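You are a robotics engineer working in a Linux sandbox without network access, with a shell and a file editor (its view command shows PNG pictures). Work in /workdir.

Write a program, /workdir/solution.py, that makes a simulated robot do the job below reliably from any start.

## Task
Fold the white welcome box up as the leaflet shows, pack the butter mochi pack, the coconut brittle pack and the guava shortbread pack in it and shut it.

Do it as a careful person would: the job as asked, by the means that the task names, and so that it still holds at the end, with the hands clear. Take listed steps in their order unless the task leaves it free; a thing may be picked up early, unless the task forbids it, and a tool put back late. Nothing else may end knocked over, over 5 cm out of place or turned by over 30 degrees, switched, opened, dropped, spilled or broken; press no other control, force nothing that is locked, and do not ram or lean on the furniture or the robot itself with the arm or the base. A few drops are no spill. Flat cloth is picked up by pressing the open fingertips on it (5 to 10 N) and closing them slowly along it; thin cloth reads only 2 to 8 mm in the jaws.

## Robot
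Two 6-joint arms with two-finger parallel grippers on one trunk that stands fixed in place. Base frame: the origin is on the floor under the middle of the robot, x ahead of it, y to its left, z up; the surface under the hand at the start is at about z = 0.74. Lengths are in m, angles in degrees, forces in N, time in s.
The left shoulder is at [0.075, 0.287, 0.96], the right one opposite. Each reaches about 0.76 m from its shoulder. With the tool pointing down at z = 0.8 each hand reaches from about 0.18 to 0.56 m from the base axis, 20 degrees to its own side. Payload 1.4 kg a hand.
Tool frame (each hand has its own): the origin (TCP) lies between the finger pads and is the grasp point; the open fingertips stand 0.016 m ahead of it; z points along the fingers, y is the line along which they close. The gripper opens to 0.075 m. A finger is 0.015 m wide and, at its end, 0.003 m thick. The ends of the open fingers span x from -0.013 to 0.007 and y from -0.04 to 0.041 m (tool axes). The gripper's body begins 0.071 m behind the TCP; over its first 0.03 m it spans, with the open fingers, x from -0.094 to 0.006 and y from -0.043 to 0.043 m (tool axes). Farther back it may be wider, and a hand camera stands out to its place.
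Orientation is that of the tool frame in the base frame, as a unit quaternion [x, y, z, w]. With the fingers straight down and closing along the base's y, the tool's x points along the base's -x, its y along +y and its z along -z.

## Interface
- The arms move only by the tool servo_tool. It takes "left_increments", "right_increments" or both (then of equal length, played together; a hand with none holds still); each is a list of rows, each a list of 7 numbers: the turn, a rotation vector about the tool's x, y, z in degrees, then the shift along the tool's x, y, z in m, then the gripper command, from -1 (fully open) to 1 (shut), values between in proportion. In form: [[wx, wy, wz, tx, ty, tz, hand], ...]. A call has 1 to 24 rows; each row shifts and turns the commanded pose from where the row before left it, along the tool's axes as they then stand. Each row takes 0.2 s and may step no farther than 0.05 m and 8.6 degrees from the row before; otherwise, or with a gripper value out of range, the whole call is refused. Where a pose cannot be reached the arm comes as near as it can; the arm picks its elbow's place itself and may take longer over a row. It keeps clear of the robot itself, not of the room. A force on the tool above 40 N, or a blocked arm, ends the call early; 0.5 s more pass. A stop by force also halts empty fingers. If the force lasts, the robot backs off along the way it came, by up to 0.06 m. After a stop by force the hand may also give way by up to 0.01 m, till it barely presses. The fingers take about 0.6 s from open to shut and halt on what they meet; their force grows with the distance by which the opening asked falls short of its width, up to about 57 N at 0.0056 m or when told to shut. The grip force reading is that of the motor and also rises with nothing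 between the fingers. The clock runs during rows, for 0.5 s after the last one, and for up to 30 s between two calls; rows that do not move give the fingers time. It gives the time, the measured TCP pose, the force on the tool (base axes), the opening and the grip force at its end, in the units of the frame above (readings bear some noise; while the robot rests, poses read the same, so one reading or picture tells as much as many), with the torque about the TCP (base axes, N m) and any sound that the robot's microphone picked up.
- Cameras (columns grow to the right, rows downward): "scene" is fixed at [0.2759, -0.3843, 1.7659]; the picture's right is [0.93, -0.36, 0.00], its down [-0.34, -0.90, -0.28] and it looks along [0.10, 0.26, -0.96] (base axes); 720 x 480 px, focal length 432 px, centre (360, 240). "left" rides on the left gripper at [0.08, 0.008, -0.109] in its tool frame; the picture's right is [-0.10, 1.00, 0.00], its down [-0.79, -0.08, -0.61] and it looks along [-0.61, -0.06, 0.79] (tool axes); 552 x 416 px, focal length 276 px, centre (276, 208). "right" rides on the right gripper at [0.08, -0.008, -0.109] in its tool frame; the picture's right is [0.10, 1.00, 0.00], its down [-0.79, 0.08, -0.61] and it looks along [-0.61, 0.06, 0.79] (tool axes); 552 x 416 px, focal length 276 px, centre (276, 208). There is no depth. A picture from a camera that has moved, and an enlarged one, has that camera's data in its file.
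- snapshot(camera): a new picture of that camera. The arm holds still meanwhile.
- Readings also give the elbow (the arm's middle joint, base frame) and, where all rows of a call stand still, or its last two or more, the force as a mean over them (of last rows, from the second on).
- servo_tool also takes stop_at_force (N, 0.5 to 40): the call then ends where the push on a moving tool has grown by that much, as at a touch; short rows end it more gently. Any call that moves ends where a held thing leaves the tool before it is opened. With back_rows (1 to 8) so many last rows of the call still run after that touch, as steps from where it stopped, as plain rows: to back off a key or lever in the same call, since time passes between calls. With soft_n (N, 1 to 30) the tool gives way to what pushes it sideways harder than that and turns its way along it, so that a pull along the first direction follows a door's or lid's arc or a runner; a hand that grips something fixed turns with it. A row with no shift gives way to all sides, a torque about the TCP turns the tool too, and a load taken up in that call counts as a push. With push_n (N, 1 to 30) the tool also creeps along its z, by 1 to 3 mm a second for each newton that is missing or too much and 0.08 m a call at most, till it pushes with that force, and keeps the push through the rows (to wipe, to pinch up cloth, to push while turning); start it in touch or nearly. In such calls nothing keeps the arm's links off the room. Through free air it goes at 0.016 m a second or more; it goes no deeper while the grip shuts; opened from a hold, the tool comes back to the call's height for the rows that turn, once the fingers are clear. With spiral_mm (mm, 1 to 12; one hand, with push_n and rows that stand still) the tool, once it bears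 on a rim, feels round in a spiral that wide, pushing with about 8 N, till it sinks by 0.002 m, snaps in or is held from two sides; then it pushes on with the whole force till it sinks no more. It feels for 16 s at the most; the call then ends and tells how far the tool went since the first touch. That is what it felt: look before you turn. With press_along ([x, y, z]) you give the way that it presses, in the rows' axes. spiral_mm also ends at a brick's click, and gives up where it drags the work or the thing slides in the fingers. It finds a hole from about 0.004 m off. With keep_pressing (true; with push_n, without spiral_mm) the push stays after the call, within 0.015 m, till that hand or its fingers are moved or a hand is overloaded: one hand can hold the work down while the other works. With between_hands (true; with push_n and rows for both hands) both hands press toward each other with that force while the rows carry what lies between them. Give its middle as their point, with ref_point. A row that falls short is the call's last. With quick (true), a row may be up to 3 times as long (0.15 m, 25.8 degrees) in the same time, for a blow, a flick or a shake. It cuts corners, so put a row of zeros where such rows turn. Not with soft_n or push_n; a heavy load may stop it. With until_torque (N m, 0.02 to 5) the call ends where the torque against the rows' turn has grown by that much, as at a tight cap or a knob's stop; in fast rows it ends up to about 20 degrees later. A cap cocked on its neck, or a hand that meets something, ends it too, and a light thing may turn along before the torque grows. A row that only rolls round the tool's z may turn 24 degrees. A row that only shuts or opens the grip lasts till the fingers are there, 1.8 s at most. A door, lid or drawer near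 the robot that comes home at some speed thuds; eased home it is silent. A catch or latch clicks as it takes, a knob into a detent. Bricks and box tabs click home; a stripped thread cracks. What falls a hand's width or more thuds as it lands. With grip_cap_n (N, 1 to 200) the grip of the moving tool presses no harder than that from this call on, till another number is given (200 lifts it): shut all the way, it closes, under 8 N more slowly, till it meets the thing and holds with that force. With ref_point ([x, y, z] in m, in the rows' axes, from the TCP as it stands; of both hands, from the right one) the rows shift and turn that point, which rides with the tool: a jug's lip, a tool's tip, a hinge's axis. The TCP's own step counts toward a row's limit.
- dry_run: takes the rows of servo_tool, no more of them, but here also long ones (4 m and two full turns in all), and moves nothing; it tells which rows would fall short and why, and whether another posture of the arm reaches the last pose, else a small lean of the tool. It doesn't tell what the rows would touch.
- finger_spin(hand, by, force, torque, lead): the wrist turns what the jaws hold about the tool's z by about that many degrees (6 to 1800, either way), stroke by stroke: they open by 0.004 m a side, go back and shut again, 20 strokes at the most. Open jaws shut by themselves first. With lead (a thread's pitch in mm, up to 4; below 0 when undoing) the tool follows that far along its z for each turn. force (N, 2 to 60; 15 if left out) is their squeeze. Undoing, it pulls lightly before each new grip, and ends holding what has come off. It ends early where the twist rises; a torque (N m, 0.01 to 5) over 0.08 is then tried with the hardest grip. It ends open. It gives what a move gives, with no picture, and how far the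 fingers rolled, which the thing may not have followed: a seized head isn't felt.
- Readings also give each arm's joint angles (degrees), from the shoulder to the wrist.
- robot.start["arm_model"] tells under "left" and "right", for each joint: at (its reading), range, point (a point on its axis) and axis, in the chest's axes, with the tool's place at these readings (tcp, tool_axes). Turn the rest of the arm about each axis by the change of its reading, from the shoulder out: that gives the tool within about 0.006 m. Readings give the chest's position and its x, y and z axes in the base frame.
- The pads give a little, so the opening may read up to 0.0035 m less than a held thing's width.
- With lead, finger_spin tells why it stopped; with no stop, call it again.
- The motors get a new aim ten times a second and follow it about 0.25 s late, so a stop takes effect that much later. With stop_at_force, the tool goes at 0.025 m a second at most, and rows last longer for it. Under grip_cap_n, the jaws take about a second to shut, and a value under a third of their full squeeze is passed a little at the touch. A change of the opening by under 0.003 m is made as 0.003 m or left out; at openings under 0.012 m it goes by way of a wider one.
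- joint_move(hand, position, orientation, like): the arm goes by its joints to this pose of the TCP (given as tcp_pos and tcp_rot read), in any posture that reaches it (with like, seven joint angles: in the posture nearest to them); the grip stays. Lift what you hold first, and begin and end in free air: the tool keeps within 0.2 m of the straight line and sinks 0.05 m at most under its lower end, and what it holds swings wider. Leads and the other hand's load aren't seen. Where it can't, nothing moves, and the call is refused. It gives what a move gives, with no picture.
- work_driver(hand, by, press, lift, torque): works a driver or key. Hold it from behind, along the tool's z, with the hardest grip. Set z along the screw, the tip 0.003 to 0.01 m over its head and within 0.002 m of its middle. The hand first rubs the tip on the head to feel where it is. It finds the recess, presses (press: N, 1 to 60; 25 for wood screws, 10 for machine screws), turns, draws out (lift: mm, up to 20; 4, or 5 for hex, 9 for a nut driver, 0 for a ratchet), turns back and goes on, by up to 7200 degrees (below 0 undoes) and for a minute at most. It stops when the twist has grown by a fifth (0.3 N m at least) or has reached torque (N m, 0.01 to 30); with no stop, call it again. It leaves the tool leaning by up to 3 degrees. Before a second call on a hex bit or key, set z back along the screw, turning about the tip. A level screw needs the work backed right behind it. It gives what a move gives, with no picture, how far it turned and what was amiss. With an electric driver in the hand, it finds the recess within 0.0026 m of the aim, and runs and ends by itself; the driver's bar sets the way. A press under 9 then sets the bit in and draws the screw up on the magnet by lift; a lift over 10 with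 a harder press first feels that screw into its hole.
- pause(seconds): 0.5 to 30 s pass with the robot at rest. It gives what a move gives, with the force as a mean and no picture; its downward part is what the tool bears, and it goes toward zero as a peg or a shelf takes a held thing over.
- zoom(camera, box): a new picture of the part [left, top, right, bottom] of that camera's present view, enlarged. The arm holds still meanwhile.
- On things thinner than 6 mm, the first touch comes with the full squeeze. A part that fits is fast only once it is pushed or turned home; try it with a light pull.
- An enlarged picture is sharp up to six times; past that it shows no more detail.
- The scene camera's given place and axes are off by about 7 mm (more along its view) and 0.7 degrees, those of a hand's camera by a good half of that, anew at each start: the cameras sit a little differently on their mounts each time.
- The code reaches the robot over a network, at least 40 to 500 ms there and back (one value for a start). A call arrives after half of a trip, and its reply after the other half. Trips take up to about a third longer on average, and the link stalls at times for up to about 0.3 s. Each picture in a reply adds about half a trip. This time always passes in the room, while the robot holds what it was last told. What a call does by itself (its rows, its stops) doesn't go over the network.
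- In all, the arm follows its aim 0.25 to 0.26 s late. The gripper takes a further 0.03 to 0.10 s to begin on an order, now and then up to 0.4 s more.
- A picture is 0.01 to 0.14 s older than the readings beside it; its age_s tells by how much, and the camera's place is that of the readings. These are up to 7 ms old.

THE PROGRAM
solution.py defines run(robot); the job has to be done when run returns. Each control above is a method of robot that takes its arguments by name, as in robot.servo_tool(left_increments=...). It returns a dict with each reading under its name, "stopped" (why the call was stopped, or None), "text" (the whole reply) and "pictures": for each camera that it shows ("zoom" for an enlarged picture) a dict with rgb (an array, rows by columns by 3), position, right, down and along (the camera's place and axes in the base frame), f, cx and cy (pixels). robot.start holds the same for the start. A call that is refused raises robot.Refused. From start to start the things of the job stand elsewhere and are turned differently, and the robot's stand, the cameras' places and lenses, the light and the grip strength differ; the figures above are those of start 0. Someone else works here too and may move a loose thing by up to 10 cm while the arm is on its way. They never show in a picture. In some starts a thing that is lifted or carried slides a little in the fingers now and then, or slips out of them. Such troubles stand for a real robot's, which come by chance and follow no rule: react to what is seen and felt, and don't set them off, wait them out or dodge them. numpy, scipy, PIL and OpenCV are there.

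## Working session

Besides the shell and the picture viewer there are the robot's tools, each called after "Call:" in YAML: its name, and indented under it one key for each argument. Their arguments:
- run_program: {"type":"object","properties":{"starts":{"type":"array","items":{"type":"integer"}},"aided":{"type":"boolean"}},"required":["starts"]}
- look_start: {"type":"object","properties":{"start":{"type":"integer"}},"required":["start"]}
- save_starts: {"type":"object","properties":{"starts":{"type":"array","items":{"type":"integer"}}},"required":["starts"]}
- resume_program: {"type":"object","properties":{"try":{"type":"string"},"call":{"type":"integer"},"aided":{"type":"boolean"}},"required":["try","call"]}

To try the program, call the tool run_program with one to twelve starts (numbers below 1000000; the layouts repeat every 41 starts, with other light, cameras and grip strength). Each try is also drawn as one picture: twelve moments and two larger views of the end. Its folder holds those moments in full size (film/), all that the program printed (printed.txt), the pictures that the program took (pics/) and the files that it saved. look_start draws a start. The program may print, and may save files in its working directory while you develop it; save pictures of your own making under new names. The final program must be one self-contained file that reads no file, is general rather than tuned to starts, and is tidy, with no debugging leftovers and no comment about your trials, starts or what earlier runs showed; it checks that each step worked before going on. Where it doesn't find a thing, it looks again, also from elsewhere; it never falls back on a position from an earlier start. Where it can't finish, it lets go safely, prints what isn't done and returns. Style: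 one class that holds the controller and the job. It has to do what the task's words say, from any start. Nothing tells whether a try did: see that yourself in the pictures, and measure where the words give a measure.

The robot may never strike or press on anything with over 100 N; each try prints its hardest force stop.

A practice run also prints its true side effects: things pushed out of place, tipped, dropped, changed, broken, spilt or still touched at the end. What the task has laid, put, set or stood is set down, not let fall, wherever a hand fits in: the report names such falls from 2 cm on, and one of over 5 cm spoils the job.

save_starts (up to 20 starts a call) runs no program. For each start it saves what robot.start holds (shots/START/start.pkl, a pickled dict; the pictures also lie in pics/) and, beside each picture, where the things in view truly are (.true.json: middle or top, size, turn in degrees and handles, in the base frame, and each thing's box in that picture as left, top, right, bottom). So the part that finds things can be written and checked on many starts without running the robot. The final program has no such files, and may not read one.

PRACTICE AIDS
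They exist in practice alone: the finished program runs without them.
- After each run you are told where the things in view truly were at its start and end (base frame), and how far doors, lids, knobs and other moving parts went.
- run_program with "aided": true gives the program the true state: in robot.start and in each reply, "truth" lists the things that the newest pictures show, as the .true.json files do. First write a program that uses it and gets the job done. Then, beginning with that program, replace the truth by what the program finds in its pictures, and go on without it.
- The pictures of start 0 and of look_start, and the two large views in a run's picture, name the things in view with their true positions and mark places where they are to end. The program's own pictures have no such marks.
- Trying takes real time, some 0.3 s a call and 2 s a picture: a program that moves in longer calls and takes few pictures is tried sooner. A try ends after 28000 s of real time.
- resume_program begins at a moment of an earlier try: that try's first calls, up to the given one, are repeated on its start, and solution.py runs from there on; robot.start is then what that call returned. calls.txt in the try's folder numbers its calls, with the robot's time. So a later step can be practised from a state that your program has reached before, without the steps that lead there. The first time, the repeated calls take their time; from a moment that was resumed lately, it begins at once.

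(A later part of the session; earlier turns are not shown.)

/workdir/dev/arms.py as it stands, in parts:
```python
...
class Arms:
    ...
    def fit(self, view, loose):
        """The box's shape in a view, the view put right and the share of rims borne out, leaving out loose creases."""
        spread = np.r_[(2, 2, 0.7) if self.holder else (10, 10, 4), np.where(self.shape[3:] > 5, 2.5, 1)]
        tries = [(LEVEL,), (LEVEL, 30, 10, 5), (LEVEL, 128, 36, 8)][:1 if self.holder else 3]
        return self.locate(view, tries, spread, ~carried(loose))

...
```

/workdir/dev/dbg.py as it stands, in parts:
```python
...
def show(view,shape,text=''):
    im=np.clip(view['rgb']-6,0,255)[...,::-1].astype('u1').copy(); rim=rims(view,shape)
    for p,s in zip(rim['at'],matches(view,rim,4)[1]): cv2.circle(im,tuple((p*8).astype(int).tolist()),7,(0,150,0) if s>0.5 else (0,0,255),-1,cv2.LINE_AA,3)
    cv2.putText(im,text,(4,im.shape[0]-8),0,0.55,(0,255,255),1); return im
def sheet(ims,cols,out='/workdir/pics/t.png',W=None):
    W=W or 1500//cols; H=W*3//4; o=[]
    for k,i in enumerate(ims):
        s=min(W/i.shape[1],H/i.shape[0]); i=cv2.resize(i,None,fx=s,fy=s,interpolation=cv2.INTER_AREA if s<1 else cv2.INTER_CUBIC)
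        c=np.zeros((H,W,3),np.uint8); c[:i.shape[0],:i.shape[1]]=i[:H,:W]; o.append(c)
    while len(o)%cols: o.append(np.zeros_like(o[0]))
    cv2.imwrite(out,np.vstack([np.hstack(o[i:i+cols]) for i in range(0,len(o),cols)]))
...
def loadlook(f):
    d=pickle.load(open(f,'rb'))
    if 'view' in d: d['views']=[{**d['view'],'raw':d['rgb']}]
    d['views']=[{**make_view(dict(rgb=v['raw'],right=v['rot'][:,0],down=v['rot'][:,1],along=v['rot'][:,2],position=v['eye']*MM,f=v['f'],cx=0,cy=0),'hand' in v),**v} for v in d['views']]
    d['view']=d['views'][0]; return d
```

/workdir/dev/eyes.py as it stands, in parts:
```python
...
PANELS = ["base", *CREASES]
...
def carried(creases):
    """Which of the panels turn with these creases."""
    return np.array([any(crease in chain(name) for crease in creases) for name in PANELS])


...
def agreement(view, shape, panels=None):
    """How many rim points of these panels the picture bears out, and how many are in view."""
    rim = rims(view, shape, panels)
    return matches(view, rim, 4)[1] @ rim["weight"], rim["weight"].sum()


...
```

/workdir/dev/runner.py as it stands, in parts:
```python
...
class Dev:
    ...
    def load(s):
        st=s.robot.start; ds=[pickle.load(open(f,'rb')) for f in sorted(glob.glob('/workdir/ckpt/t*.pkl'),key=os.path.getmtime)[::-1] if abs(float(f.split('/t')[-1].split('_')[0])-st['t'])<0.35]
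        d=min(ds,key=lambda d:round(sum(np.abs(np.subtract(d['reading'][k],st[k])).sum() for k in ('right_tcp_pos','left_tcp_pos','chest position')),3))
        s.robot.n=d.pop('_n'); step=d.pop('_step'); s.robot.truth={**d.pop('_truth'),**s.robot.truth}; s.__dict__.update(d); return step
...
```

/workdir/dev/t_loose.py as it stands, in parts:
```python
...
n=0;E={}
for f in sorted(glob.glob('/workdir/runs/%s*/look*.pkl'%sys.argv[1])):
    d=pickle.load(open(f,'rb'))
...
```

Call:
run_program:
  starts: [0,2,5,6,9,18,3,11]
  aided: true

```text
start 0: the program ran to its end; ended at 2197 s after 1308 calls; force stops 4, the hardest at 48 N; side effects: none; picture: runs/091_start0/film.png
truly, at the start (base frame, m): white welcome box middle [0.503, -0.211, 0.741], turned 170.0 degrees; butter mochi pack middle [0.438, 0.161, 0.751], turned 90.0 degrees; white welcome box inside top [0.503, -0.213, 0.743], turned 170.0 degrees; coconut brittle pack middle [0.566, 0.03, 0.749], turned -109.0 degrees; guava shortbread pack middle [0.418, 0.014, 0.75], turned 0.0 degrees; white welcome box right side middle [0.394, -0.192, 0.741], turned to 0.0 degrees (shut 90.0, open 0.0); white welcome box right back ear middle [0.374, -0.306, 0.741], turned to 0.0 degrees (shut 90.0, open 0.0); white welcome box right front ear middle [0.414, -0.076, 0.741], turned to -0.0 degrees (shut 90.0, open 0.0); white welcome box back wall middle [0.483, -0.325, 0.741], turned to -0.0 degrees (shut 90.0, open 0.0); white welcome box right lid wing middle [0.364, -0.42, 0.741], turned to 0.0 degrees (shut 90.0, open 0.0); white welcome box front wall middle [0.523, -0.097, 0.741], turned to -0.0 degrees (shut 90.0, open 0.0); white welcome box wall top middle [0.527, -0.07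, 0.741], turned to -0.0 degrees (shut 90.0, open 0.0); white welcome box inner wall middle [0.532, -0.043, 0.741], turned to 0.0 degrees (shut 90.0, open 0.0); white welcome box lid middle [0.464, -0.434, 0.741], turned to 0.0 degrees (shut 90.0, open 0.0); white welcome box left side middle [0.612, -0.23, 0.741], turned to 0.0 degrees (shut 90.0, open 0.0); white welcome box left back ear middle [0.592, -0.343, 0.741], turned to 0.0 degrees (shut 90.0, open 0.0)
truly, at the end (base frame, m): white welcome box middle [0.443, -0.105, 0.741], turned -177.0 degrees; butter mochi pack middle [0.45, -0.065, 0.754], turned 93.0 degrees; white welcome box inside top [0.443, -0.107, 0.743], turned -177.0 degrees; coconut brittle pack middle [0.454, -0.115, 0.752], turned -87.0 degrees; guava shortbread pack middle [0.452, -0.164, 0.753], turned -87.0 degrees; white welcome box lid flap middle [0.458, -0.395, 0.855], turned to 67.0 degrees (shut 90.0, open 0.0); white welcome box right lid wing middle [0.372, -0.318, 0.816], turned to 89.1 degrees (shut 90.0, open 0.0); white welcome box lid middle [0.454, -0.319, 0.797], turned to 4.1 degrees (shut 90.0, open 0.0); white welcome box left lid wing middle [0.532, -0.309, 0.815], turned to 100.8 degrees (shut 90.0, open 0.0); white welcome box right back ear middle [0.388, -0.199, 0.766], turned to 84.6 degrees (shut 90.0, open 0.0); white welcome box back wall middle [0.449, -0.219, 0.751], turned to 21.9 degrees (shut 90.0, open 0.0); white welcome box left back ear middle [0.508, -0.193, 0.766], turned to 83.0 degrees (shut 90.0, open 0.0); white welcome box right side middle [0.356, -0.109, 0.766], turned to 89.5 degrees (shut 90.0, open 0.0); white welcome box left side middle [0.53, -0.1, 0.766], turned to 89.3 degrees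 (shut 90.0, open 0.0); white welcome box wall top middle [0.438, -0.016, 0.789], turned to 91.5 degrees (shut 90.0, open 0.0); white welcome box inner wall middle [0.439, -0.02, 0.766], turned to 87.7 degrees (shut 90.0, open 0.0)
truly, parts that move: white welcome box right side turns from 90 (shut) to 0 (open) degrees: 0 at the start, 0 to 160.5 on the way, 89.5 at the end; white welcome box right back ear turns from 90 (shut) to 0 (open) degrees: 0 at the start, -77.4 to 160.1 on the way, 84.6 at the end; white welcome box right front ear turns from 90 (shut) to 0 (open) degrees: -0 at the start, -77.4 to 153.9 on the way, 89.6 at the end; white welcome box back wall turns from 90 (shut) to 0 (open) degrees: -0 at the start, -0.3 to 76.1 on the way, 21.9 at the end; white welcome box right lid wing turns from 90 (shut) to 0 (open) degrees: 0 at the start, 0 to 172 on the way, 89.1 at the end; white welcome box front wall turns from 90 (shut) to 0 (open) degrees: -0 at the start, -0 to 90.7 on the way, 89.4 at the end; white welcome box wall top turns from 90 (shut) to 0 (open) degrees: -0 at the start, -0 to 98.7 on the way, 91.5 at the end; white welcome box inner wall turns from 90 (shut) to 0 (open) degrees: 0 at the start, 0 to 109.9 on the way, 87.7 at the end
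find_blank@4 calibrate@40 fold_sides@314 square_sides@419 fold_ears@523 reach_under@550 roll_front@647 pack@827 fold_flap@902 fold_wings@1232 shut@1308
 [1308] t2197 [0.443, -0.105] -177.0  bw=22 fw=89 iw=88 lbe=83 lfe=90 llw=101 ls=89 l=4 lf=67 rbe=85 rfe=90 rlw=89 rs=90 wt=92

start 2: the program ran to its end; ended at 1568 s after 810 calls; force stops 0; side effects: none; picture: runs/091_start2/film.png
truly, at the start (base frame, m): white welcome box middle [0.478, -0.1, 0.741], turned 169.0 degrees; butter mochi pack middle [0.445, 0.218, 0.751], turned -91.0 degrees; white welcome box inside top [0.478, -0.102, 0.743], turned 169.0 degrees; coconut brittle pack middle [0.611, 0.229, 0.749], turned -109.0 degrees; guava shortbread pack middle [0.529, 0.146, 0.75], turned -87.0 degrees; white welcome box right side middle [0.369, -0.078, 0.741], turned to 0.0 degrees (shut 90.0, open 0.0); white welcome box right back ear middle [0.347, -0.191, 0.741], turned to 0.0 degrees (shut 90.0, open 0.0); white welcome box right front ear middle [0.392, 0.037, 0.741], turned to -0.0 degrees (shut 90.0, open 0.0); white welcome box back wall middle [0.455, -0.213, 0.741], turned to -0.0 degrees (shut 90.0, open 0.0); white welcome box front wall middle [0.501, 0.014, 0.741], turned to -0.0 degrees (shut 90.0, open 0.0); white welcome box right lid wing middle [0.334, -0.305, 0.741], turned to 0.0 degrees (shut 90.0, open 0.0); white welcome box wall top middle [0.506, 0.041, 0.741], turned to -0.0 degrees (shut 90.0, open 0.0); white welcome box inner wall middle [0.511, 0.067, 0.741], turned to 0.0 degrees (shut 90.0, open 0.0); white welcome box lid middle [0.434, -0.322, 0.741], turned to 0.0 degrees (shut 90.0, open 0.0); white welcome box left side middle [0.587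, -0.121, 0.741], turned to 0.0 degrees (shut 90.0, open 0.0); white welcome box left back ear middle [0.564, -0.234, 0.741], turned to 0.0 degrees (shut 90.0, open 0.0)
truly, at the end (base frame, m): white welcome box middle [0.423, -0.101, 0.741], turned -180.0 degrees; butter mochi pack middle [0.425, -0.058, 0.754], turned -89.0 degrees; white welcome box inside top [0.423, -0.103, 0.743], turned -180.0 degrees; coconut brittle pack middle [0.611, 0.229, 0.749], turned -109.0 degrees; guava shortbread pack middle [0.529, 0.146, 0.75], turned -87.0 degrees; white welcome box right lid wing middle [0.322, -0.331, 0.742], turned to 0.0 degrees (shut 90.0, open 0.0); white welcome box lid flap middle [0.423, -0.434, 0.742], turned to 0.2 degrees (shut 90.0, open 0.0); white welcome box lid middle [0.423, -0.328, 0.741], turned to 0.0 degrees (shut 90.0, open 0.0); white welcome box right back ear middle [0.364, -0.192, 0.765], turned to 85.3 degrees (shut 90.0, open 0.0); white welcome box back wall middle [0.423, -0.217, 0.741], turned to -0.0 degrees (shut 90.0, open 0.0); white welcome box left lid wing middle [0.524, -0.331, 0.742], turned to 0.0 degrees (shut 90.0, open 0.0); white welcome box left back ear middle [0.482, -0.191, 0.765], turned to 85.7 degrees (shut 90.0, open 0.0); white welcome box right side middle [0.337, -0.101, 0.766], turned to 91.6 degrees (shut 90.0, open 0.0); red syrup bottle middle [0.61, -0.565, 0.803], turned -94.0 degrees
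truly, parts that move: white welcome box right side turns from 90 (shut) to 0 (open) degrees: 0 at the start, 0 to 158.7 on the way, 91.6 at the end; white welcome box right back ear turns from 90 (shut) to 0 (open) degrees: 0 at the start, -71.7 to 158.9 on the way, 85.3 at the end; white welcome box right front ear turns from 90 (shut) to 0 (open) degrees: -0 at the start, -71.7 to 156.3 on the way, 89.6 at the end; white welcome box back wall turns from 90 (shut) to 0 (open) degrees: -0 at the start, -0.3 to 6.5 on the way, -0 at the end; white welcome box front wall turns from 90 (shut) to 0 (open) degrees: -0 at the start, -0 to 90.8 on the way, 89.4 at the end; white welcome box right lid wing turns from 90 (shut) to 0 (open) degrees: 0 at the start, 0 to 0 on the way, 0 at the end; white welcome box wall top turns from 90 (shut) to 0 (open) degrees: -0 at the start, -0 to 98.4 on the way, 92.6 at the end; white welcome box inner wall turns from 90 (shut) to 0 (open) degrees: 0 at the start, 0 to 109.9 on the way, 86.6 at the end
find_blank@4 calibrate@41 fold_sides@317 square_sides@420 fold_ears@521 reach_under@548 roll_front@646 FAIL the coconut brittle pack and the guava shortbread pack could not be packed
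 [810] t1568 [0.423, -0.101] -180.0  fw=89 iw=87 lbe=86 lfe=90 ls=90 rbe=85 rfe=90 rs=92 wt=93

start 5: the program ran to its end; ended at 1643 s after 1166 calls; force stops 2, the hardest at 47 N; side effects: none; picture: runs/091_start5/film.png
truly, at the start (base frame, m): white welcome box middle [0.519, -0.19, 0.741], turned 170.0 degrees; butter mochi pack middle [0.431, 0.134, 0.751], turned 91.0 degrees; white welcome box inside top [0.519, -0.191, 0.743], turned 170.0 degrees; coconut brittle pack middle [0.577, 0.183, 0.749], turned -99.0 degrees; guava shortbread pack middle [0.583, 0.083, 0.75], turned -98.0 degrees; white welcome box right side middle [0.41, -0.171, 0.741], turned to 0.0 degrees (shut 90.0, open 0.0); white welcome box right front ear middle [0.43, -0.056, 0.741], turned to -0.0 degrees (shut 90.0, open 0.0); white welcome box inner wall middle [0.547, -0.022, 0.741], turned to 0.0 degrees (shut 90.0, open 0.0); white welcome box right back ear middle [0.391, -0.285, 0.741], turned to 0.0 degrees (shut 90.0, open 0.0); white welcome box wall top middle [0.543, -0.049, 0.741], turned to -0.0 degrees (shut 90.0, open 0.0); white welcome box front wall middle [0.538, -0.076, 0.741], turned to -0.0 degrees (shut 90.0, open 0.0); white welcome box back wall middle [0.5, -0.304, 0.741], turned to -0.0 degrees (shut 90.0, open 0.0); white welcome box right lid wing middle [0.382, -0.399, 0.741], turned to 0.0 degrees (shut 90.0, open 0.0); white welcome box left front ear middle [0.648, -0.092, 0.741], turned to -0.0 degrees (shut 90.0, open 0.0)
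truly, at the end (base frame, m): white welcome box middle [0.441, -0.087, 0.741], turned 175.0 degrees; butter mochi pack middle [0.451, -0.045, 0.754], turned 84.0 degrees; white welcome box inside top [0.441, -0.089, 0.743], turned 175.0 degrees; coconut brittle pack middle [0.449, -0.096, 0.752], turned -95.0 degrees; guava shortbread pack middle [0.435, -0.148, 0.753], turned -96.0 degrees; white welcome box lid flap middle [0.414, -0.379, 0.851], turned to 63.9 degrees (shut 90.0, open 0.0); white welcome box right lid wing middle [0.34, -0.289, 0.813], turned to 90.5 degrees (shut 90.0, open 0.0); white welcome box lid middle [0.421, -0.301, 0.795], turned to 6.2 degrees (shut 90.0, open 0.0); white welcome box left lid wing middle [0.5, -0.304, 0.813], turned to 99.7 degrees (shut 90.0, open 0.0); white welcome box right back ear middle [0.373, -0.173, 0.766], turned to 81.7 degrees (shut 90.0, open 0.0); white welcome box back wall middle [0.43, -0.201, 0.749], turned to 19.3 degrees (shut 90.0, open 0.0); white welcome box left back ear middle [0.492, -0.183, 0.765], turned to 85.0 degrees (shut 90.0, open 0.0); white welcome box right side middle [0.354, -0.079, 0.766], turned to 89.4 degrees (shut 90.0, open 0.0); white welcome box left side middle [0.527, -0.095, 0.766], turned to 90.0 degrees (shut 90.0, open 0.0); white welcome box wall top middle [0.449, 0.001, 0.789], turned to 92.5 degrees (shut 90.0, open 0.0); white welcome box right front ear middle [0.392, 0.006, 0.766], turned to 89.6 degrees (shut 90.0, open 0.0)
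truly, parts that move: white welcome box right side turns from 90 (shut) to 0 (open) degrees: 0 at the start, 0 to 159.9 on the way, 89.4 at the end; white welcome box right front ear turns from 90 (shut) to 0 (open) degrees: -0 at the start, -75.5 to 156.5 on the way, 89.6 at the end; white welcome box inner wall turns from 90 (shut) to 0 (open) degrees: 0 at the start, 0 to 110 on the way, 86.7 at the end; white welcome box right back ear turns from 90 (shut) to 0 (open) degrees: 0 at the start, -75.5 to 155.9 on the way, 81.7 at the end; white welcome box wall top turns from 90 (shut) to 0 (open) degrees: -0 at the start, -0 to 97.5 on the way, 92.5 at the end; white welcome box front wall turns from 90 (shut) to 0 (open) degrees: -0 at the start, -0 to 90.7 on the way, 89.4 at the end; white welcome box back wall turns from 90 (shut) to 0 (open) degrees: -0 at the start, -0.4 to 30.8 on the way, 19.3 at the end; white welcome box right lid wing turns from 90 (shut) to 0 (open) degrees: 0 at the start, 0 to 172 on the way, 90.5 at the end
find_blank@4 calibrate@39 fold_sides@304 square_sides@413 fold_ears@514 reach_under@543 roll_front@642 pack@786 fold_flap@861 fold_wings@1087 shut@1166
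 [1166] t1643 [0.441, -0.087] 175.0  bw=19 fw=89 iw=87 lbe=85 lfe=90 llw=100 ls=90 l=6 lf=64 rbe=82 rfe=90 rlw=90 rs=89 wt=92

start 6: the program ran to its end; ended at 1697 s after 1156 calls; force stops 2, the hardest at 47 N; side effects: none; picture: runs/091_start6/film.png
truly, at the start (base frame, m): white welcome box middle [0.404, -0.141, 0.741], turned 162.0 degrees; butter mochi pack middle [0.291, 0.138, 0.751], turned -169.0 degrees; white welcome box inside top [0.403, -0.143, 0.743], turned 162.0 degrees; coconut brittle pack middle [0.516, 0.181, 0.749], turned 11.0 degrees; guava shortbread pack middle [0.406, 0.194, 0.75], turned 109.0 degrees; white welcome box right side middle [0.298, -0.108, 0.741], turned to 0.0 degrees (shut 90.0, open 0.0); white welcome box right back ear middle [0.263, -0.217, 0.741], turned to 0.0 degrees (shut 90.0, open 0.0); white welcome box right front ear middle [0.334, 0.004, 0.741], turned to -0.0 degrees (shut 90.0, open 0.0); white welcome box back wall middle [0.368, -0.252, 0.741], turned to -0.0 degrees (shut 90.0, open 0.0); white welcome box front wall middle [0.439, -0.031, 0.741], turned to -0.0 degrees (shut 90.0, open 0.0); white welcome box inner wall middle [0.455, 0.021, 0.741], turned to 0.0 degrees (shut 90.0, open 0.0); white welcome box wall top middle [0.447, -0.005, 0.741], turned to -0.0 degrees (shut 90.0, open 0.0); white welcome box left side middle [0.509, -0.175, 0.741], turned to 0.0 degrees (shut 90.0, open 0.0); white welcome box right lid wing middle [0.238, -0.329, 0.741], turned to 0.0 degrees (shut 90.0, open 0.0); white welcome box left back ear middle [0.474, -0.285, 0.741], turned to 0.0 degrees (shut 90.0, open 0.0); white welcome box lid middle [0.335, -0.357, 0.741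], turned to 0.0 degrees (shut 90.0, open 0.0)
truly, at the end (base frame, m): white welcome box middle [0.429, -0.088, 0.741], turned 175.0 degrees; butter mochi pack middle [0.441, -0.045, 0.754], turned 85.0 degrees; white welcome box inside top [0.429, -0.09, 0.743], turned 175.0 degrees; coconut brittle pack middle [0.432, -0.093, 0.752], turned 83.0 degrees; guava shortbread pack middle [0.434, -0.147, 0.753], turned 86.0 degrees; white welcome box lid flap middle [0.404, -0.382, 0.849], turned to 66.3 degrees (shut 90.0, open 0.0); white welcome box right lid wing middle [0.329, -0.291, 0.813], turned to 90.5 degrees (shut 90.0, open 0.0); white welcome box lid middle [0.411, -0.303, 0.794], turned to 1.6 degrees (shut 90.0, open 0.0); white welcome box left lid wing middle [0.49, -0.305, 0.813], turned to 98.8 degrees (shut 90.0, open 0.0); white welcome box right back ear middle [0.362, -0.175, 0.766], turned to 81.8 degrees (shut 90.0, open 0.0); white welcome box back wall middle [0.419, -0.202, 0.751], turned to 22.1 degrees (shut 90.0, open 0.0); white welcome box left back ear middle [0.481, -0.185, 0.766], turned to 83.5 degrees (shut 90.0, open 0.0); white welcome box right side middle [0.343, -0.081, 0.766], turned to 89.5 degrees (shut 90.0, open 0.0); white welcome box left side middle [0.516, -0.096, 0.766], turned to 89.5 degrees (shut 90.0, open 0.0); white welcome box wall top middle [0.437, 0.0, 0.789], turned to 92.7 degrees (shut 90.0, open 0.0); white welcome box inner wall middle [0.437, -0.004, 0.766], turned to 86.4 degrees (shut 90.0, open 0.0)
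truly, parts that move: white welcome box right side turns from 90 (shut) to 0 (open) degrees: 0 at the start, 0 to 160.4 on the way, 89.5 at the end; white welcome box right back ear turns from 90 (shut) to 0 (open) degrees: 0 at the start, -77 to 155.4 on the way, 81.8 at the end; white welcome box right front ear turns from 90 (shut) to 0 (open) degrees: -0 at the start, -77.1 to 154.5 on the way, 89.6 at the end; white welcome box back wall turns from 90 (shut) to 0 (open) degrees: -0 at the start, -0.6 to 83.1 on the way, 22.1 at the end; white welcome box front wall turns from 90 (shut) to 0 (open) degrees: -0 at the start, -0 to 90.9 on the way, 89.4 at the end; white welcome box inner wall turns from 90 (shut) to 0 (open) degrees: 0 at the start, 0 to 109.4 on the way, 86.4 at the end; white welcome box wall top turns from 90 (shut) to 0 (open) degrees: -0 at the start, -0 to 97.7 on the way, 92.7 at the end; white welcome box left side turns from 90 (shut) to 0 (open) degrees: 0 at the start, 0 to 160.8 on the way, 89.5 at the end
find_blank@4 calibrate@40 fold_sides@297 square_sides@402 fold_ears@503 reach_under@530 roll_front@600 pack@740 fold_flap@816 fold_wings@1079 shut@1156
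 [1156] t1697 [0.429, -0.088] 175.0  bw=22 fw=89 iw=86 lbe=84 lfe=90 llw=99 ls=90 l=2 lf=66 rbe=82 rfe=90 rlw=90 rs=90 wt=93

start 9: the program ran to its end; ended at 1250 s after 758 calls; force stops 0; side effects: none; picture: runs/091_start9/film.png
truly, at the start (base frame, m): white welcome box middle [0.467, -0.248, 0.741], turned 146.0 degrees; butter mochi pack middle [0.394, 0.123, 0.751], turned -70.0 degrees; white welcome box inside top [0.466, -0.249, 0.743], turned 146.0 degrees; coconut brittle pack middle [0.563, 0.129, 0.749], turned -93.0 degrees; guava shortbread pack middle [0.549, 0.024, 0.75], turned -109.0 degrees; white welcome box right side middle [0.375, -0.186, 0.741], turned to 0.0 degrees (shut 90.0, open 0.0); white welcome box right back ear middle [0.311, -0.283, 0.741], turned to 0.0 degrees (shut 90.0, open 0.0); white welcome box right front ear middle [0.44, -0.089, 0.741], turned to -0.0 degrees (shut 90.0, open 0.0); white welcome box back wall middle [0.403, -0.344, 0.741], turned to -0.0 degrees (shut 90.0, open 0.0); white welcome box front wall middle [0.531, -0.151, 0.741], turned to -0.0 degrees (shut 90.0, open 0.0); white welcome box right lid wing middle [0.256, -0.383, 0.741], turned to 0.0 degrees (shut 90.0, open 0.0); white welcome box wall top middle [0.546, -0.128, 0.741], turned to -0.0 degrees (shut 90.0, open 0.0); white welcome box inner wall middle [0.561, -0.106, 0.741], turned to 0.0 degrees (shut 90.0, open 0.0); white welcome box lid middle [0.342, -0.436, 0.741], turned to 0.0 degrees (shut 90.0, open 0.0); white welcome box left side middle [0.559, -0.309, 0.741], turned to 0.0 degrees (shut 90.0, open 0.0); white welcome box left back ear middle [0.495, -0.405, 0.741], turned to 0.0 degrees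 (shut 90.0, open 0.0)
truly, at the end (base frame, m): white welcome box middle [0.425, -0.247, 0.742], turned 179.0 degrees; butter mochi pack middle [0.421, -0.202, 0.754], turned -91.0 degrees; white welcome box inside top [0.425, -0.248, 0.743], turned 179.0 degrees; coconut brittle pack middle [0.563, 0.129, 0.749], turned -93.0 degrees; guava shortbread pack middle [0.549, 0.024, 0.75], turned -109.0 degrees; white welcome box right lid wing middle [0.32, -0.474, 0.742], turned to 0.4 degrees (shut 90.0, open 0.0); white welcome box right back ear middle [0.363, -0.338, 0.765], turned to 81.9 degrees (shut 90.0, open 0.0); white welcome box right side middle [0.338, -0.245, 0.766], turned to 90.2 degrees (shut 90.0, open 0.0); white welcome box lid middle [0.42, -0.473, 0.741], turned to 0.0 degrees (shut 90.0, open 0.0); white welcome box back wall middle [0.422, -0.362, 0.742], turned to -0.0 degrees (shut 90.0, open 0.0); white welcome box lid flap middle [0.418, -0.579, 0.742], turned to 0.0 degrees (shut 90.0, open 0.0); white welcome box left back ear middle [0.483, -0.341, 0.765], turned to 79.2 degrees (shut 90.0, open 0.0); white welcome box right front ear middle [0.369, -0.157, 0.765], turned to 89.6 degrees (shut 90.0, open 0.0); white welcome box left lid wing middle [0.521, -0.478, 0.742], turned to 0.0 degrees (shut 90.0, open 0.0); white welcome box wall top middle [0.426, -0.158, 0.789], turned to 92.9 degrees (shut 90.0, open 0.0); white welcome box left side middle [0.511, -0.248, 0.766], turned to 90.2 degrees (shut 90.0, open 0.0)
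truly, parts that move: white welcome box right side turns from 90 (shut) to 0 (open) degrees: 0 at the start, 0 to 160.5 on the way, 90.2 at the end; white welcome box right back ear turns from 90 (shut) to 0 (open) degrees: 0 at the start, -77.4 to 156.8 on the way, 81.9 at the end; white welcome box right front ear turns from 90 (shut) to 0 (open) degrees: -0 at the start, -77.5 to 153.1 on the way, 89.6 at the end; white welcome box back wall turns from 90 (shut) to 0 (open) degrees: -0 at the start, -0.2 to 8.1 on the way, -0 at the end; white welcome box front wall turns from 90 (shut) to 0 (open) degrees: -0 at the start, -0 to 90.6 on the way, 89.4 at the end; white welcome box right lid wing turns from 90 (shut) to 0 (open) degrees: 0 at the start, 0 to 0.4 on the way, 0.4 at the end; white welcome box wall top turns from 90 (shut) to 0 (open) degrees: -0 at the start, -0 to 97.5 on the way, 92.9 at the end; white welcome box inner wall turns from 90 (shut) to 0 (open) degrees: 0 at the start, 0 to 109.8 on the way, 86.3 at the end
find_blank@4 calibrate@37 fold_sides@307 square_sides@396 fold_ears@496 reach_under@523 roll_front@596 FAIL the coconut brittle pack and the guava shortbread pack could not be packed
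 [758] t1250 [0.425, -0.247] 179.0  fw=89 iw=86 lbe=79 lfe=90 ls=90 rbe=82 rfe=90 rs=90 wt=93

start 18: the program ran to its end; ended at 1560 s after 808 calls; force stops 0; side effects: none; picture: runs/091_start18/film.png
truly, at the start (base frame, m): white welcome box middle [0.485, -0.26, 0.741], turned 156.0 degrees; butter mochi pack middle [0.436, 0.08, 0.751], turned -96.0 degrees; white welcome box inside top [0.484, -0.262, 0.743], turned 156.0 degrees; coconut brittle pack middle [0.638, 0.009, 0.749], turned 23.0 degrees; guava shortbread pack middle [0.444, -0.001, 0.75], turned 90.0 degrees; white welcome box right back ear middle [0.337, -0.32, 0.741], turned to 0.0 degrees (shut 90.0, open 0.0); white welcome box right side middle [0.384, -0.215, 0.741], turned to 0.0 degrees (shut 90.0, open 0.0); white welcome box right lid wing middle [0.299, -0.428, 0.741], turned to 0.0 degrees (shut 90.0, open 0.0); white welcome box back wall middle [0.437, -0.366, 0.741], turned to -0.0 degrees (shut 90.0, open 0.0); white welcome box right front ear middle [0.432, -0.108, 0.741], turned to -0.0 degrees (shut 90.0, open 0.0); white welcome box lid middle [0.392, -0.466, 0.741], turned to 0.0 degrees (shut 90.0, open 0.0); white welcome box front wall middle [0.532, -0.154, 0.741], turned to -0.0 degrees (shut 90.0, open 0.0); white welcome box wall top middle [0.543, -0.129, 0.741], turned to -0.0 degrees (shut 90.0, open 0.0); white welcome box left back ear middle [0.538, -0.41, 0.741], turned to 0.0 degrees (shut 90.0, open 0.0); white welcome box left side middle [0.586, -0.305, 0.741], turned to 0.0 degrees (shut 90.0, open 0.0); white welcome box inner wall middle [0.554, -0.105, 0.741], turned to 0.0 degrees (shut 90.0, open 0.0)
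truly, at the end (base frame, m): white welcome box middle [0.435, -0.255, 0.741], turned 179.0 degrees; butter mochi pack middle [0.429, -0.212, 0.754], turned -91.0 degrees; white welcome box inside top [0.435, -0.257, 0.743], turned 179.0 degrees; coconut brittle pack middle [0.638, 0.009, 0.749], turned 23.0 degrees; guava shortbread pack middle [0.444, -0.001, 0.75], turned 90.0 degrees; white welcome box right back ear middle [0.375, -0.346, 0.765], turned to 82.6 degrees (shut 90.0, open 0.0); white welcome box right lid wing middle [0.332, -0.484, 0.742], turned to 0.1 degrees (shut 90.0, open 0.0); white welcome box right side middle [0.349, -0.254, 0.766], turned to 90.2 degrees (shut 90.0, open 0.0); white welcome box back wall middle [0.434, -0.371, 0.742], turned to 0.0 degrees (shut 90.0, open 0.0); white welcome box lid middle [0.433, -0.481, 0.742], turned to -0.0 degrees (shut 90.0, open 0.0); white welcome box left back ear middle [0.494, -0.347, 0.765], turned to 82.7 degrees (shut 90.0, open 0.0); white welcome box lid flap middle [0.432, -0.587, 0.742], turned to 0.3 degrees (shut 90.0, open 0.0); white welcome box right front ear middle [0.379, -0.166, 0.765], turned to 89.6 degrees (shut 90.0, open 0.0); white welcome box wall top middle [0.436, -0.167, 0.789], turned to 92.6 degrees (shut 90.0, open 0.0); white welcome box inner wall middle [0.436, -0.17, 0.766], turned to 86.6 degrees (shut 90.0, open 0.0); white welcome box left lid wing middle [0.534, -0.485, 0.742], turned to 0.0 degrees (shut 90.0, open 0.0)
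truly, parts that move: white welcome box right back ear turns from 90 (shut) to 0 (open) degrees: 0 at the start, -73.6 to 155.6 on the way, 82.6 at the end; white welcome box right side turns from 90 (shut) to 0 (open) degrees: 0 at the start, 0 to 159.3 on the way, 90.2 at the end; white welcome box right lid wing turns from 90 (shut) to 0 (open) degrees: 0 at the start, 0 to 0.1 on the way, 0.1 at the end; white welcome box back wall turns from 90 (shut) to 0 (open) degrees: -0 at the start, -0.9 to 6.2 on the way, 0 at the end; white welcome box right front ear turns from 90 (shut) to 0 (open) degrees: -0 at the start, -73.6 to 153.7 on the way, 89.6 at the end; white welcome box lid turns from 90 (shut) to 0 (open) degrees: 0 at the start, -0.1 to 0.2 on the way, -0 at the end; white welcome box front wall turns from 90 (shut) to 0 (open) degrees: -0 at the start, -0 to 90.6 on the way, 89.4 at the end; white welcome box wall top turns from 90 (shut) to 0 (open) degrees: -0 at the start, -0 to 97.5 on the way, 92.6 at the end
find_blank@4 calibrate@34 fold_sides@286 square_sides@396 fold_ears@498 reach_under@525 roll_front@623 FAIL the coconut brittle pack and the guava shortbread pack could not be packed
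 [808] t1560 [0.435, -0.255] 179.0  fw=89 iw=87 lbe=83 lfe=90 ls=90 rbe=83 rfe=90 rs=90 wt=93

start 3: the program ran to its end; ended at 1780 s after 1143 calls; force stops 2, the hardest at 45 N; side effects: none; picture: runs/091_start3/film.png
truly, at the start (base frame, m): white welcome box middle [0.464, -0.207, 0.741], turned 154.0 degrees; butter mochi pack middle [0.381, 0.003, 0.751], turned 142.0 degrees; white welcome box inside top [0.463, -0.209, 0.743], turned 154.0 degrees; coconut brittle pack middle [0.549, 0.1, 0.749], turned -106.0 degrees; guava shortbread pack middle [0.527, 0.026, 0.75], turned 94.0 degrees; white welcome box right side middle [0.364, -0.159, 0.741], turned to 0.0 degrees (shut 90.0, open 0.0); white welcome box right front ear middle [0.416, -0.053, 0.741], turned to -0.0 degrees (shut 90.0, open 0.0); white welcome box right back ear middle [0.314, -0.263, 0.741], turned to 0.0 degrees (shut 90.0, open 0.0); white welcome box back wall middle [0.413, -0.312, 0.741], turned to 0.0 degrees (shut 90.0, open 0.0); white welcome box right lid wing middle [0.273, -0.37, 0.741], turned to 0.0 degrees (shut 90.0, open 0.0); white welcome box inner wall middle [0.538, -0.054, 0.741], turned to -0.0 degrees (shut 90.0, open 0.0); white welcome box wall top middle [0.526, -0.078, 0.741], turned to -0.0 degrees (shut 90.0, open 0.0); white welcome box front wall middle [0.514, -0.103, 0.741], turned to -0.0 degrees (shut 90.0, open 0.0); white welcome box lid middle [0.365, -0.411, 0.741], turned to 0.0 degrees (shut 90.0, open 0.0); white welcome box left side middle [0.563, -0.256, 0.741], turned to 0.0 degrees (shut 90.0, open 0.0); white welcome box left back ear middle [0.513, -0.359, 0.741], turned to 0.0 degrees (shut 90.0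, open 0.0)
truly, at the end (base frame, m): white welcome box middle [0.417, -0.145, 0.741], turned 173.0 degrees; butter mochi pack middle [0.432, -0.102, 0.754], turned 83.0 degrees; white welcome box inside top [0.416, -0.147, 0.743], turned 173.0 degrees; coconut brittle pack middle [0.424, -0.151, 0.752], turned -98.0 degrees; guava shortbread pack middle [0.394, -0.197, 0.753], turned 83.0 degrees; white welcome box lid flap middle [0.38, -0.429, 0.859], turned to 67.0 degrees (shut 90.0, open 0.0); white welcome box right lid wing middle [0.309, -0.34, 0.815], turned to 91.9 degrees (shut 90.0, open 0.0); white welcome box lid middle [0.389, -0.356, 0.797], turned to 13.3 degrees (shut 90.0, open 0.0); white welcome box left lid wing middle [0.467, -0.36, 0.815], turned to 102.4 degrees (shut 90.0, open 0.0); white welcome box right back ear middle [0.346, -0.228, 0.766], turned to 82.9 degrees (shut 90.0, open 0.0); white welcome box back wall middle [0.402, -0.259, 0.748], turned to 16.0 degrees (shut 90.0, open 0.0); white welcome box left back ear middle [0.464, -0.245, 0.766], turned to 79.7 degrees (shut 90.0, open 0.0); white welcome box right side middle [0.331, -0.134, 0.766], turned to 89.7 degrees (shut 90.0, open 0.0); white welcome box left side middle [0.503, -0.156, 0.766], turned to 89.3 degrees (shut 90.0, open 0.0); white welcome box wall top middle [0.428, -0.057, 0.789], turned to 91.7 degrees (shut 90.0, open 0.0); white welcome box inner wall middle [0.428, -0.061, 0.766], turned to 87.4 degrees (shut 90.0, open 0.0)
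truly, parts that move: white welcome box right side turns from 90 (shut) to 0 (open) degrees: 0 at the start, 0 to 160.5 on the way, 89.7 at the end; white welcome box right front ear turns from 90 (shut) to 0 (open) degrees: -0 at the start, -77.5 to 150.9 on the way, 89.6 at the end; white welcome box right back ear turns from 90 (shut) to 0 (open) degrees: 0 at the start, -77.4 to 157.3 on the way, 82.9 at the end; white welcome box back wall turns from 90 (shut) to 0 (open) degrees: 0 at the start, -0.3 to 61.7 on the way, 16 at the end; white welcome box right lid wing turns from 90 (shut) to 0 (open) degrees: 0 at the start, 0 to 172 on the way, 91.9 at the end; white welcome box inner wall turns from 90 (shut) to 0 (open) degrees: -0 at the start, -0 to 109.8 on the way, 87.4 at the end; white welcome box wall top turns from 90 (shut) to 0 (open) degrees: -0 at the start, -0 to 97.6 on the way, 91.7 at the end; white welcome box front wall turns from 90 (shut) to 0 (open) degrees: -0 at the start, -0 to 90.6 on the way, 89.4 at the end
find_blank@4 calibrate@41 fold_sides@312 square_sides@399 fold_ears@499 reach_under@526 roll_front@594 pack@720 fold_flap@796 fold_wings@1066 shut@1143
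 [1143] t1780 [0.417, -0.145] 173.0  bw=16 fw=89 iw=87 lbe=80 lfe=90 llw=102 ls=89 l=13 lf=67 rbe=83 rfe=90 rlw=92 rs=90 wt=92

start 11: the program ran to its end; ended at 2051 s after 1272 calls; force stops 7, the hardest at 45 N; side effects: none; picture: runs/091_start11/film.png
truly, at the start (base frame, m): white welcome box middle [0.452, -0.168, 0.741], turned 175.0 degrees; butter mochi pack middle [0.276, 0.094, 0.751], turned 176.0 degrees; white welcome box inside top [0.452, -0.17, 0.743], turned 175.0 degrees; coconut brittle pack middle [0.421, 0.2, 0.749], turned 88.0 degrees; guava shortbread pack middle [0.383, 0.111, 0.75], turned -101.0 degrees; white welcome box right front ear middle [0.351, -0.042, 0.741], turned to -0.0 degrees (shut 90.0, open 0.0); white welcome box right side middle [0.341, -0.16, 0.741], turned to 0.0 degrees (shut 90.0, open 0.0); white welcome box inner wall middle [0.465, 0.001, 0.741], turned to 0.0 degrees (shut 90.0, open 0.0); white welcome box wall top middle [0.463, -0.026, 0.741], turned to -0.0 degrees (shut 90.0, open 0.0); white welcome box right back ear middle [0.333, -0.274, 0.741], turned to 0.0 degrees (shut 90.0, open 0.0); white welcome box front wall middle [0.461, -0.053, 0.741], turned to -0.0 degrees (shut 90.0, open 0.0); white welcome box back wall middle [0.443, -0.284, 0.741], turned to -0.0 degrees (shut 90.0, open 0.0); white welcome box right lid wing middle [0.333, -0.389, 0.741], turned to 0.0 degrees (shut 90.0, open 0.0); white welcome box left front ear middle [0.571, -0.06, 0.741], turned to -0.0 degrees (shut 90.0, open 0.0); white welcome box left side middle [0.562, -0.177, 0.741], turned to 0.0 degrees (shut 90.0, open 0.0); white welcome box lid middle [0.434, -0.394, 0.741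], turned to 0.0 degrees (shut 90.0, open 0.0)
truly, at the end (base frame, m): white welcome box middle [0.449, -0.081, 0.741], turned -178.0 degrees; butter mochi pack middle [0.455, -0.038, 0.754], turned 92.0 degrees; white welcome box inside top [0.449, -0.083, 0.743], turned -178.0 degrees; coconut brittle pack middle [0.456, -0.086, 0.752], turned 92.0 degrees; guava shortbread pack middle [0.459, -0.134, 0.753], turned -88.0 degrees; white welcome box lid flap middle [0.459, -0.373, 0.853], turned to 67.0 degrees (shut 90.0, open 0.0); white welcome box right lid wing middle [0.374, -0.293, 0.816], turned to 89.3 degrees (shut 90.0, open 0.0); white welcome box lid middle [0.456, -0.295, 0.797], turned to 1.1 degrees (shut 90.0, open 0.0); white welcome box left lid wing middle [0.535, -0.288, 0.815], turned to 99.9 degrees (shut 90.0, open 0.0); white welcome box right back ear middle [0.392, -0.174, 0.766], turned to 84.2 degrees (shut 90.0, open 0.0); white welcome box back wall middle [0.453, -0.195, 0.751], turned to 23.8 degrees (shut 90.0, open 0.0); white welcome box left back ear middle [0.512, -0.171, 0.766], turned to 82.9 degrees (shut 90.0, open 0.0); white welcome box right side middle [0.362, -0.084, 0.766], turned to 89.5 degrees (shut 90.0, open 0.0); white welcome box left side middle [0.536, -0.078, 0.766], turned to 89.5 degrees (shut 90.0, open 0.0); white welcome box wall top middle [0.446, 0.007, 0.789], turned to 92.7 degrees (shut 90.0, open 0.0); white welcome box inner wall middle [0.446, 0.003, 0.766], turned to 86.4 degrees (shut 90.0, open 0.0)
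truly, parts that move: white welcome box right front ear turns from 90 (shut) to 0 (open) degrees: -0 at the start, -72.7 to 153 on the way, 89.6 at the end; white welcome box right side turns from 90 (shut) to 0 (open) degrees: 0 at the start, 0 to 159 on the way, 89.5 at the end; white welcome box inner wall turns from 90 (shut) to 0 (open) degrees: 0 at the start, 0 to 110.3 on the way, 86.4 at the end; white welcome box wall top turns from 90 (shut) to 0 (open) degrees: -0 at the start, -0 to 97.5 on the way, 92.7 at the end; white welcome box right back ear turns from 90 (shut) to 0 (open) degrees: 0 at the start, -72.6 to 158.1 on the way, 84.2 at the end; white welcome box front wall turns from 90 (shut) to 0 (open) degrees: -0 at the start, -0 to 90.8 on the way, 89.4 at the end; white welcome box back wall turns from 90 (shut) to 0 (open) degrees: -0 at the start, -0.1 to 83.1 on the way, 23.8 at the end; white welcome box right lid wing turns from 90 (shut) to 0 (open) degrees: 0 at the start, 0 to 172 on the way, 89.3 at the end
find_blank@4 calibrate@43 fold_sides@340 square_sides@456 fold_ears@559 reach_under@586 roll_front@658 pack@786 fold_flap@862 fold_wings@1194 shut@1272
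 [1272] t2051 [0.449, -0.081] -178.0  bw=24 fw=89 iw=86 lbe=83 lfe=90 llw=100 ls=90 lf=67 rbe=84 rfe=90 rlw=89 rs=90 wt=93
```

```bash
cd /workdir; for s in 6 5 3; do echo "#### $s"; sed -n '/== fold_wings/,$p' runs/091_start$s/log.txt | sed 's/,6[0-9],[89][0-9],[0-9]* d/ d/g' | cut -c1-700; done
```

```text
#### 6
== fold_wings [1079] t1557 [0.428, -0.09] 175.0  fw=89 iw=86 lbe=83 lfe=90 llw=99 ls=90 lf=66 rbe=81 rfe=90 rlw=102 rs=91 wt=93
 Ll77(1,1,1);1/1/1/1/0,-0,66,102,99 d2 F2; -0,0,66,102,99 d2 F0;    lean 30;  Lr87(1,2,1);1/1/1/1/3,-1 d5 F-3; 12,4 d8 F-4; 27,12 d5 F-0<1,3,0>; 52,6 d3 F-0; 68,5 d2 F1; 83,3 d3 F0; 57,18 d7 F2; 37,13 d3 F1;  Lr81(2,0,0) rlw=90+12; Lr84(2,3,0) rlw=90+12; M bw=32+63 l=3+83;32,3 d2 F0; 32,3 d1 F3; 32,3 d1 F1; 32,3 d2 F-1; 32,3 d1 F-3; 32,3 d0 F-1; 32,3 d1 F-2; 32,3 d0 F-2; 32,3 d1 F-3;  Ll75(-0,1,0) l=3+63 rlw=90+12;32,3 d1 F-1; 32,3 d1 F2; 32,3 d1 F2;  [1130] t1636 [0.429, -0.088] 175.0  bw=32 fw=89 iw=86 lbe=84 lfe=90 llw=99 ls=90 l=3 lf=66 rbe=84 rfe=90 rlw=90 rs=90 wt=93
27,2 d3 F-1; 19,2 d1 F3; 21,2 d1 F2; 22,2 d1 F0;  [1135] t1642 [0.429, -0.088] 175.0  bw=22 fw=89 iw=86 lbe=84 lfe=90 llw=99 ls=90 l=2 lf=66 rbe=82 rfe=90 rlw=90 rs=90 wt=93
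22,2 d2 F1; 22,2 d1 F1; 22,2 d1 F1; 22,2 d2 F0; 22,2 d1 F1; 22,2 d1 F-0; 22,2 d0 F-0;  [1143] t1650 [0.429, -0.088] 175.0  bw=22 fw=89 iw=86 lbe=84 lfe=90 llw=99 ls=90 l=2 lf=66 rbe=82 rfe=90 rlw=90 rs=90 wt=93
 Lr83(2,0,0) rlw=90+12 lf=66+22; Lr84(2,2,1) rlw=90+12 lf=66+22; M bw=22+73 l=2+84; [1155] t1689 [0.429, -0.088] 175.0  bw=22 fw=89 iw=86 lbe=84 lfe=90 llw=99 ls=90 l=2 lf=66 rbe=82 rfe=90 rlw=90 rs=90 wt=93

== shut [1156] t1697 [0.429, -0.088] 175.0  bw=22 fw=89 iw=86 lbe=84 lfe=90 llw=99 ls=90 l=2 lf=66 rbe=82 rfe=90 rlw=90 rs=90 wt=93
#### 5
== fold_wings [1087] t1504 [0.439, -0.09] 175.0  fw=89 iw=87 lbe=84 lfe=90 llw=100 ls=90 lf=64 rbe=81 rfe=90 rlw=102 rs=92 wt=92
 Ll74(-7,3,0);1/1/1/1/0,-0,64,102,100 d1 F2; 0,-0,64,102,100 d1 F1;    lean 30;  Lr88(-7,-1,1);1/1/0/0/0,-1 d5 F-2; 0,6 d8 F-5; 0,12 d5 F-2<1,3,0>; 0,8 d2 F0; 0,6 d3 F0; 0,6 d4 F1; 0,29 d7 F4; 0,20 d6 F2;  Lr83(-7,4,-0) rlw=90+12; Lr88(-5,2,0) rlw=90+12; M bw=31+59 l=9+81;31,8 d3 F1; 31,8 d1 F4; 31,8 d2 F-0; 31,8 d2 F-0; 31,8 d1 F-0; 31,8 d1 F-2; 31,8 d1 F-1; 31,8 d1 F-1; 31,8 d1 F-1;  Ll72(-7,2,0) l=8+58 rlw=90+12;31,8 d3 F-1; 31,8 d2 F-0; 31,8 d1 F2;  [1138] t1582 [0.441, -0.087] 175.0  bw=31 fw=89 iw=87 lbe=85 lfe=90 llw=100 ls=90 l=8 lf=64 rbe=84 rfe=90 rlw=90 rs=89 wt=92
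24,7 d2 F3; 16,6 d2 F2; 18,6 d2 F-0; 20,6 d1 F-1;  [1143] t1587 [0.441, -0.087] 175.0  bw=20 fw=89 iw=87 lbe=85 lfe=90 llw=100 ls=90 l=6 lf=64 rbe=82 rfe=90 rlw=90 rs=89 wt=92
20,6 d1 F-2; 20,6 d2 F1; 20,6 d2 F0; 20,6 d3 F-0; 20,6 d1 F0; 20,6 d1 F-0; 20,6 d1 F1;  [1153] t1596 [0.441, -0.087] 175.0  bw=20 fw=89 iw=87 lbe=85 lfe=90 llw=100 ls=90 l=6 lf=64 rbe=82 rfe=90 rlw=90 rs=89 wt=92
 Lr87(-6,1,-0) rlw=90+12 lf=64+24; Lr87(-5,1,0) rlw=90+12 lf=64+24; M bw=19+71 l=6+84; [1165] t1634 [0.441, -0.087] 175.0  bw=19 fw=89 iw=87 lbe=85 lfe=90 llw=100 ls=90 l=6 lf=64 rbe=82 rfe=90 rlw=90 rs=89 wt=92

== shut [1166] t1643 [0.441, -0.087] 175.0  bw=19 fw=89 iw=87 lbe=85 lfe=90 llw=100 ls=90 l=6 lf=64 rbe=82 rfe=90 rlw=90 rs=89 wt=92
#### 3
== fold_wings [1066] t1638 [0.423, -0.132] 170.0  fw=89 iw=86 lbe=79 lfe=90 llw=102 ls=90 lf=67 rbe=82 rfe=90 rlw=102 rs=92 wt=93
 Ll65(-7,-3,0);1/0/1/0/0,-0,67,102,102 d1 F2; 0,-0,67,102,102 d2 F2;    lean 35;  Lr84(-7,-2,0);1/1/1/1/4,-2 d5 F-4<-1,-2,0>; 8,-0 d11 F-1<0,4,-1>; 20,16 d4 F-0<2,2,0>; 23,37 d3 F-0; 28,53 d5 F-0; 61,33 d3 F0; 40,43 d13 F0<0,-5,2>; 22,45 d5 F1<-7,-12,2>;  Lr64(-2,13,-1) rlw=92+10; Lr81(-5,-2,-1) rlw=92+10; M bw=20+70 l=17+73;20,17 d1 F0; 20,17 d1 F3; 20,17 d1 F2; 20,17 d1 F1; 20,17 d1 F0; 20,17 d0 F0; 20,17 d1 F0; 20,17 d1 F-2; 20,17 d1 F-2;  Ll68(-6,1,-1) l=17+49 rlw=92+10;20,17 d2 F-1; 20,17 d2 F2; 20,17 d1 F2;  [1117] t1719 [0.417, -0.145] 173.0  bw=20 fw=89 iw=87 lbe=80 lfe=90 llw=102 ls=89 l=17 lf=67 rbe=83 rfe=90 rlw=92 rs=90 wt=92
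18,14 d3 F2; 12,13 d1 F2; 14,13 d1 F0; 16,13 d2 F-2;  [1122] t1725 [0.417, -0.145] 173.0  bw=16 fw=89 iw=87 lbe=80 lfe=90 llw=102 ls=89 l=13 lf=67 rbe=83 rfe=90 rlw=92 rs=90 wt=92
16,13 d0 F1; 16,13 d1 F1; 16,13 d0 F2; 16,13 d2 F2; 16,13 d2 F1; 16,13 d1 F-0; 16,13 d1 F1;  [1130] t1733 [0.417, -0.145] 173.0  bw=16 fw=89 iw=87 lbe=80 lfe=90 llw=102 ls=89 l=13 lf=67 rbe=83 rfe=90 rlw=92 rs=90 wt=92
 Lr80(-5,-0,-1) rlw=92+10 lf=67+21; Lr80(-5,-2,-1) rlw=92+10 lf=67+21; M bw=16+79 l=13+73; [1142] t1771 [0.417, -0.145] 173.0  bw=16 fw=89 iw=87 lbe=80 lfe=90 llw=102 ls=89 l=13 lf=67 rbe=83 rfe=90 rlw=92 rs=90 wt=92

== shut [1143] t1780 [0.417, -0.145] 173.0  bw=16 fw=89 iw=87 lbe=80 lfe=90 llw=102 ls=89 l=13 lf=67 rbe=83 rfe=90 rlw=92 rs=90 wt=92
```

```bash
cd /workdir/dev; ls ../runs/091_start6/look11* | tr '\n' ' ' | sed 's/..\/runs\/091_start6\///g'; cat > t_lid.py <<'E'
from dbg import *
import glob,sys
from arms import *
class K(Arms):
    def __init__(s): s.holder=None
ims=[]
for f in sorted(glob.glob('/workdir/runs/%s*/look*.pkl'%sys.argv[1])):
    d=pickle.load(open(f,'rb'))
    if 'lid' not in d['loose']: continue
    d=loadlook(f); j=K(); j.shape=d['prior'].copy(); sh,seen,share=j.fit(d['view'],d['loose'])
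    t=sh.copy(); k=2+PANELS.index('back wall'); t[k:k+2]=d['true'][k:k+2]; c=sh.copy(); c[k:k+2]=90
    m=carried(['back wall'])
    print(f[14:24],f[-8:-4],t[k:k+2],'true %.0f/%.0f'%agreement(seen,t,m),'all %.0f/%.0f'%agreement(seen,t),'shut %.0f/%.0f'%agreement(seen,c,m),'all %.0f/%.0f'%agreement(seen,c))
    ims.append(show(seen,t,f[-8:-4]))
sheet(ims[:4],2,W=600)
E
python t_lid.py 091_start6
```

```text
look1110.pkl look1113.pkl look1127.pkl look1152.pkl look1155.pkl 091_start6 1110 [32.2  3.2] true 40/64 all 207/262 shut 59/102 all 199/263
091_start6 1113 [32.2  3.2] true 81/113 all 288/350 shut 99/147 all 278/352
091_start6 1152 [22.1  1.6] true 37/65 all 209/271 shut 56/104 all 197/266
091_start6 1155 [22.1  1.6] true 65/122 all 279/368 shut 94/149 all 280/364
```

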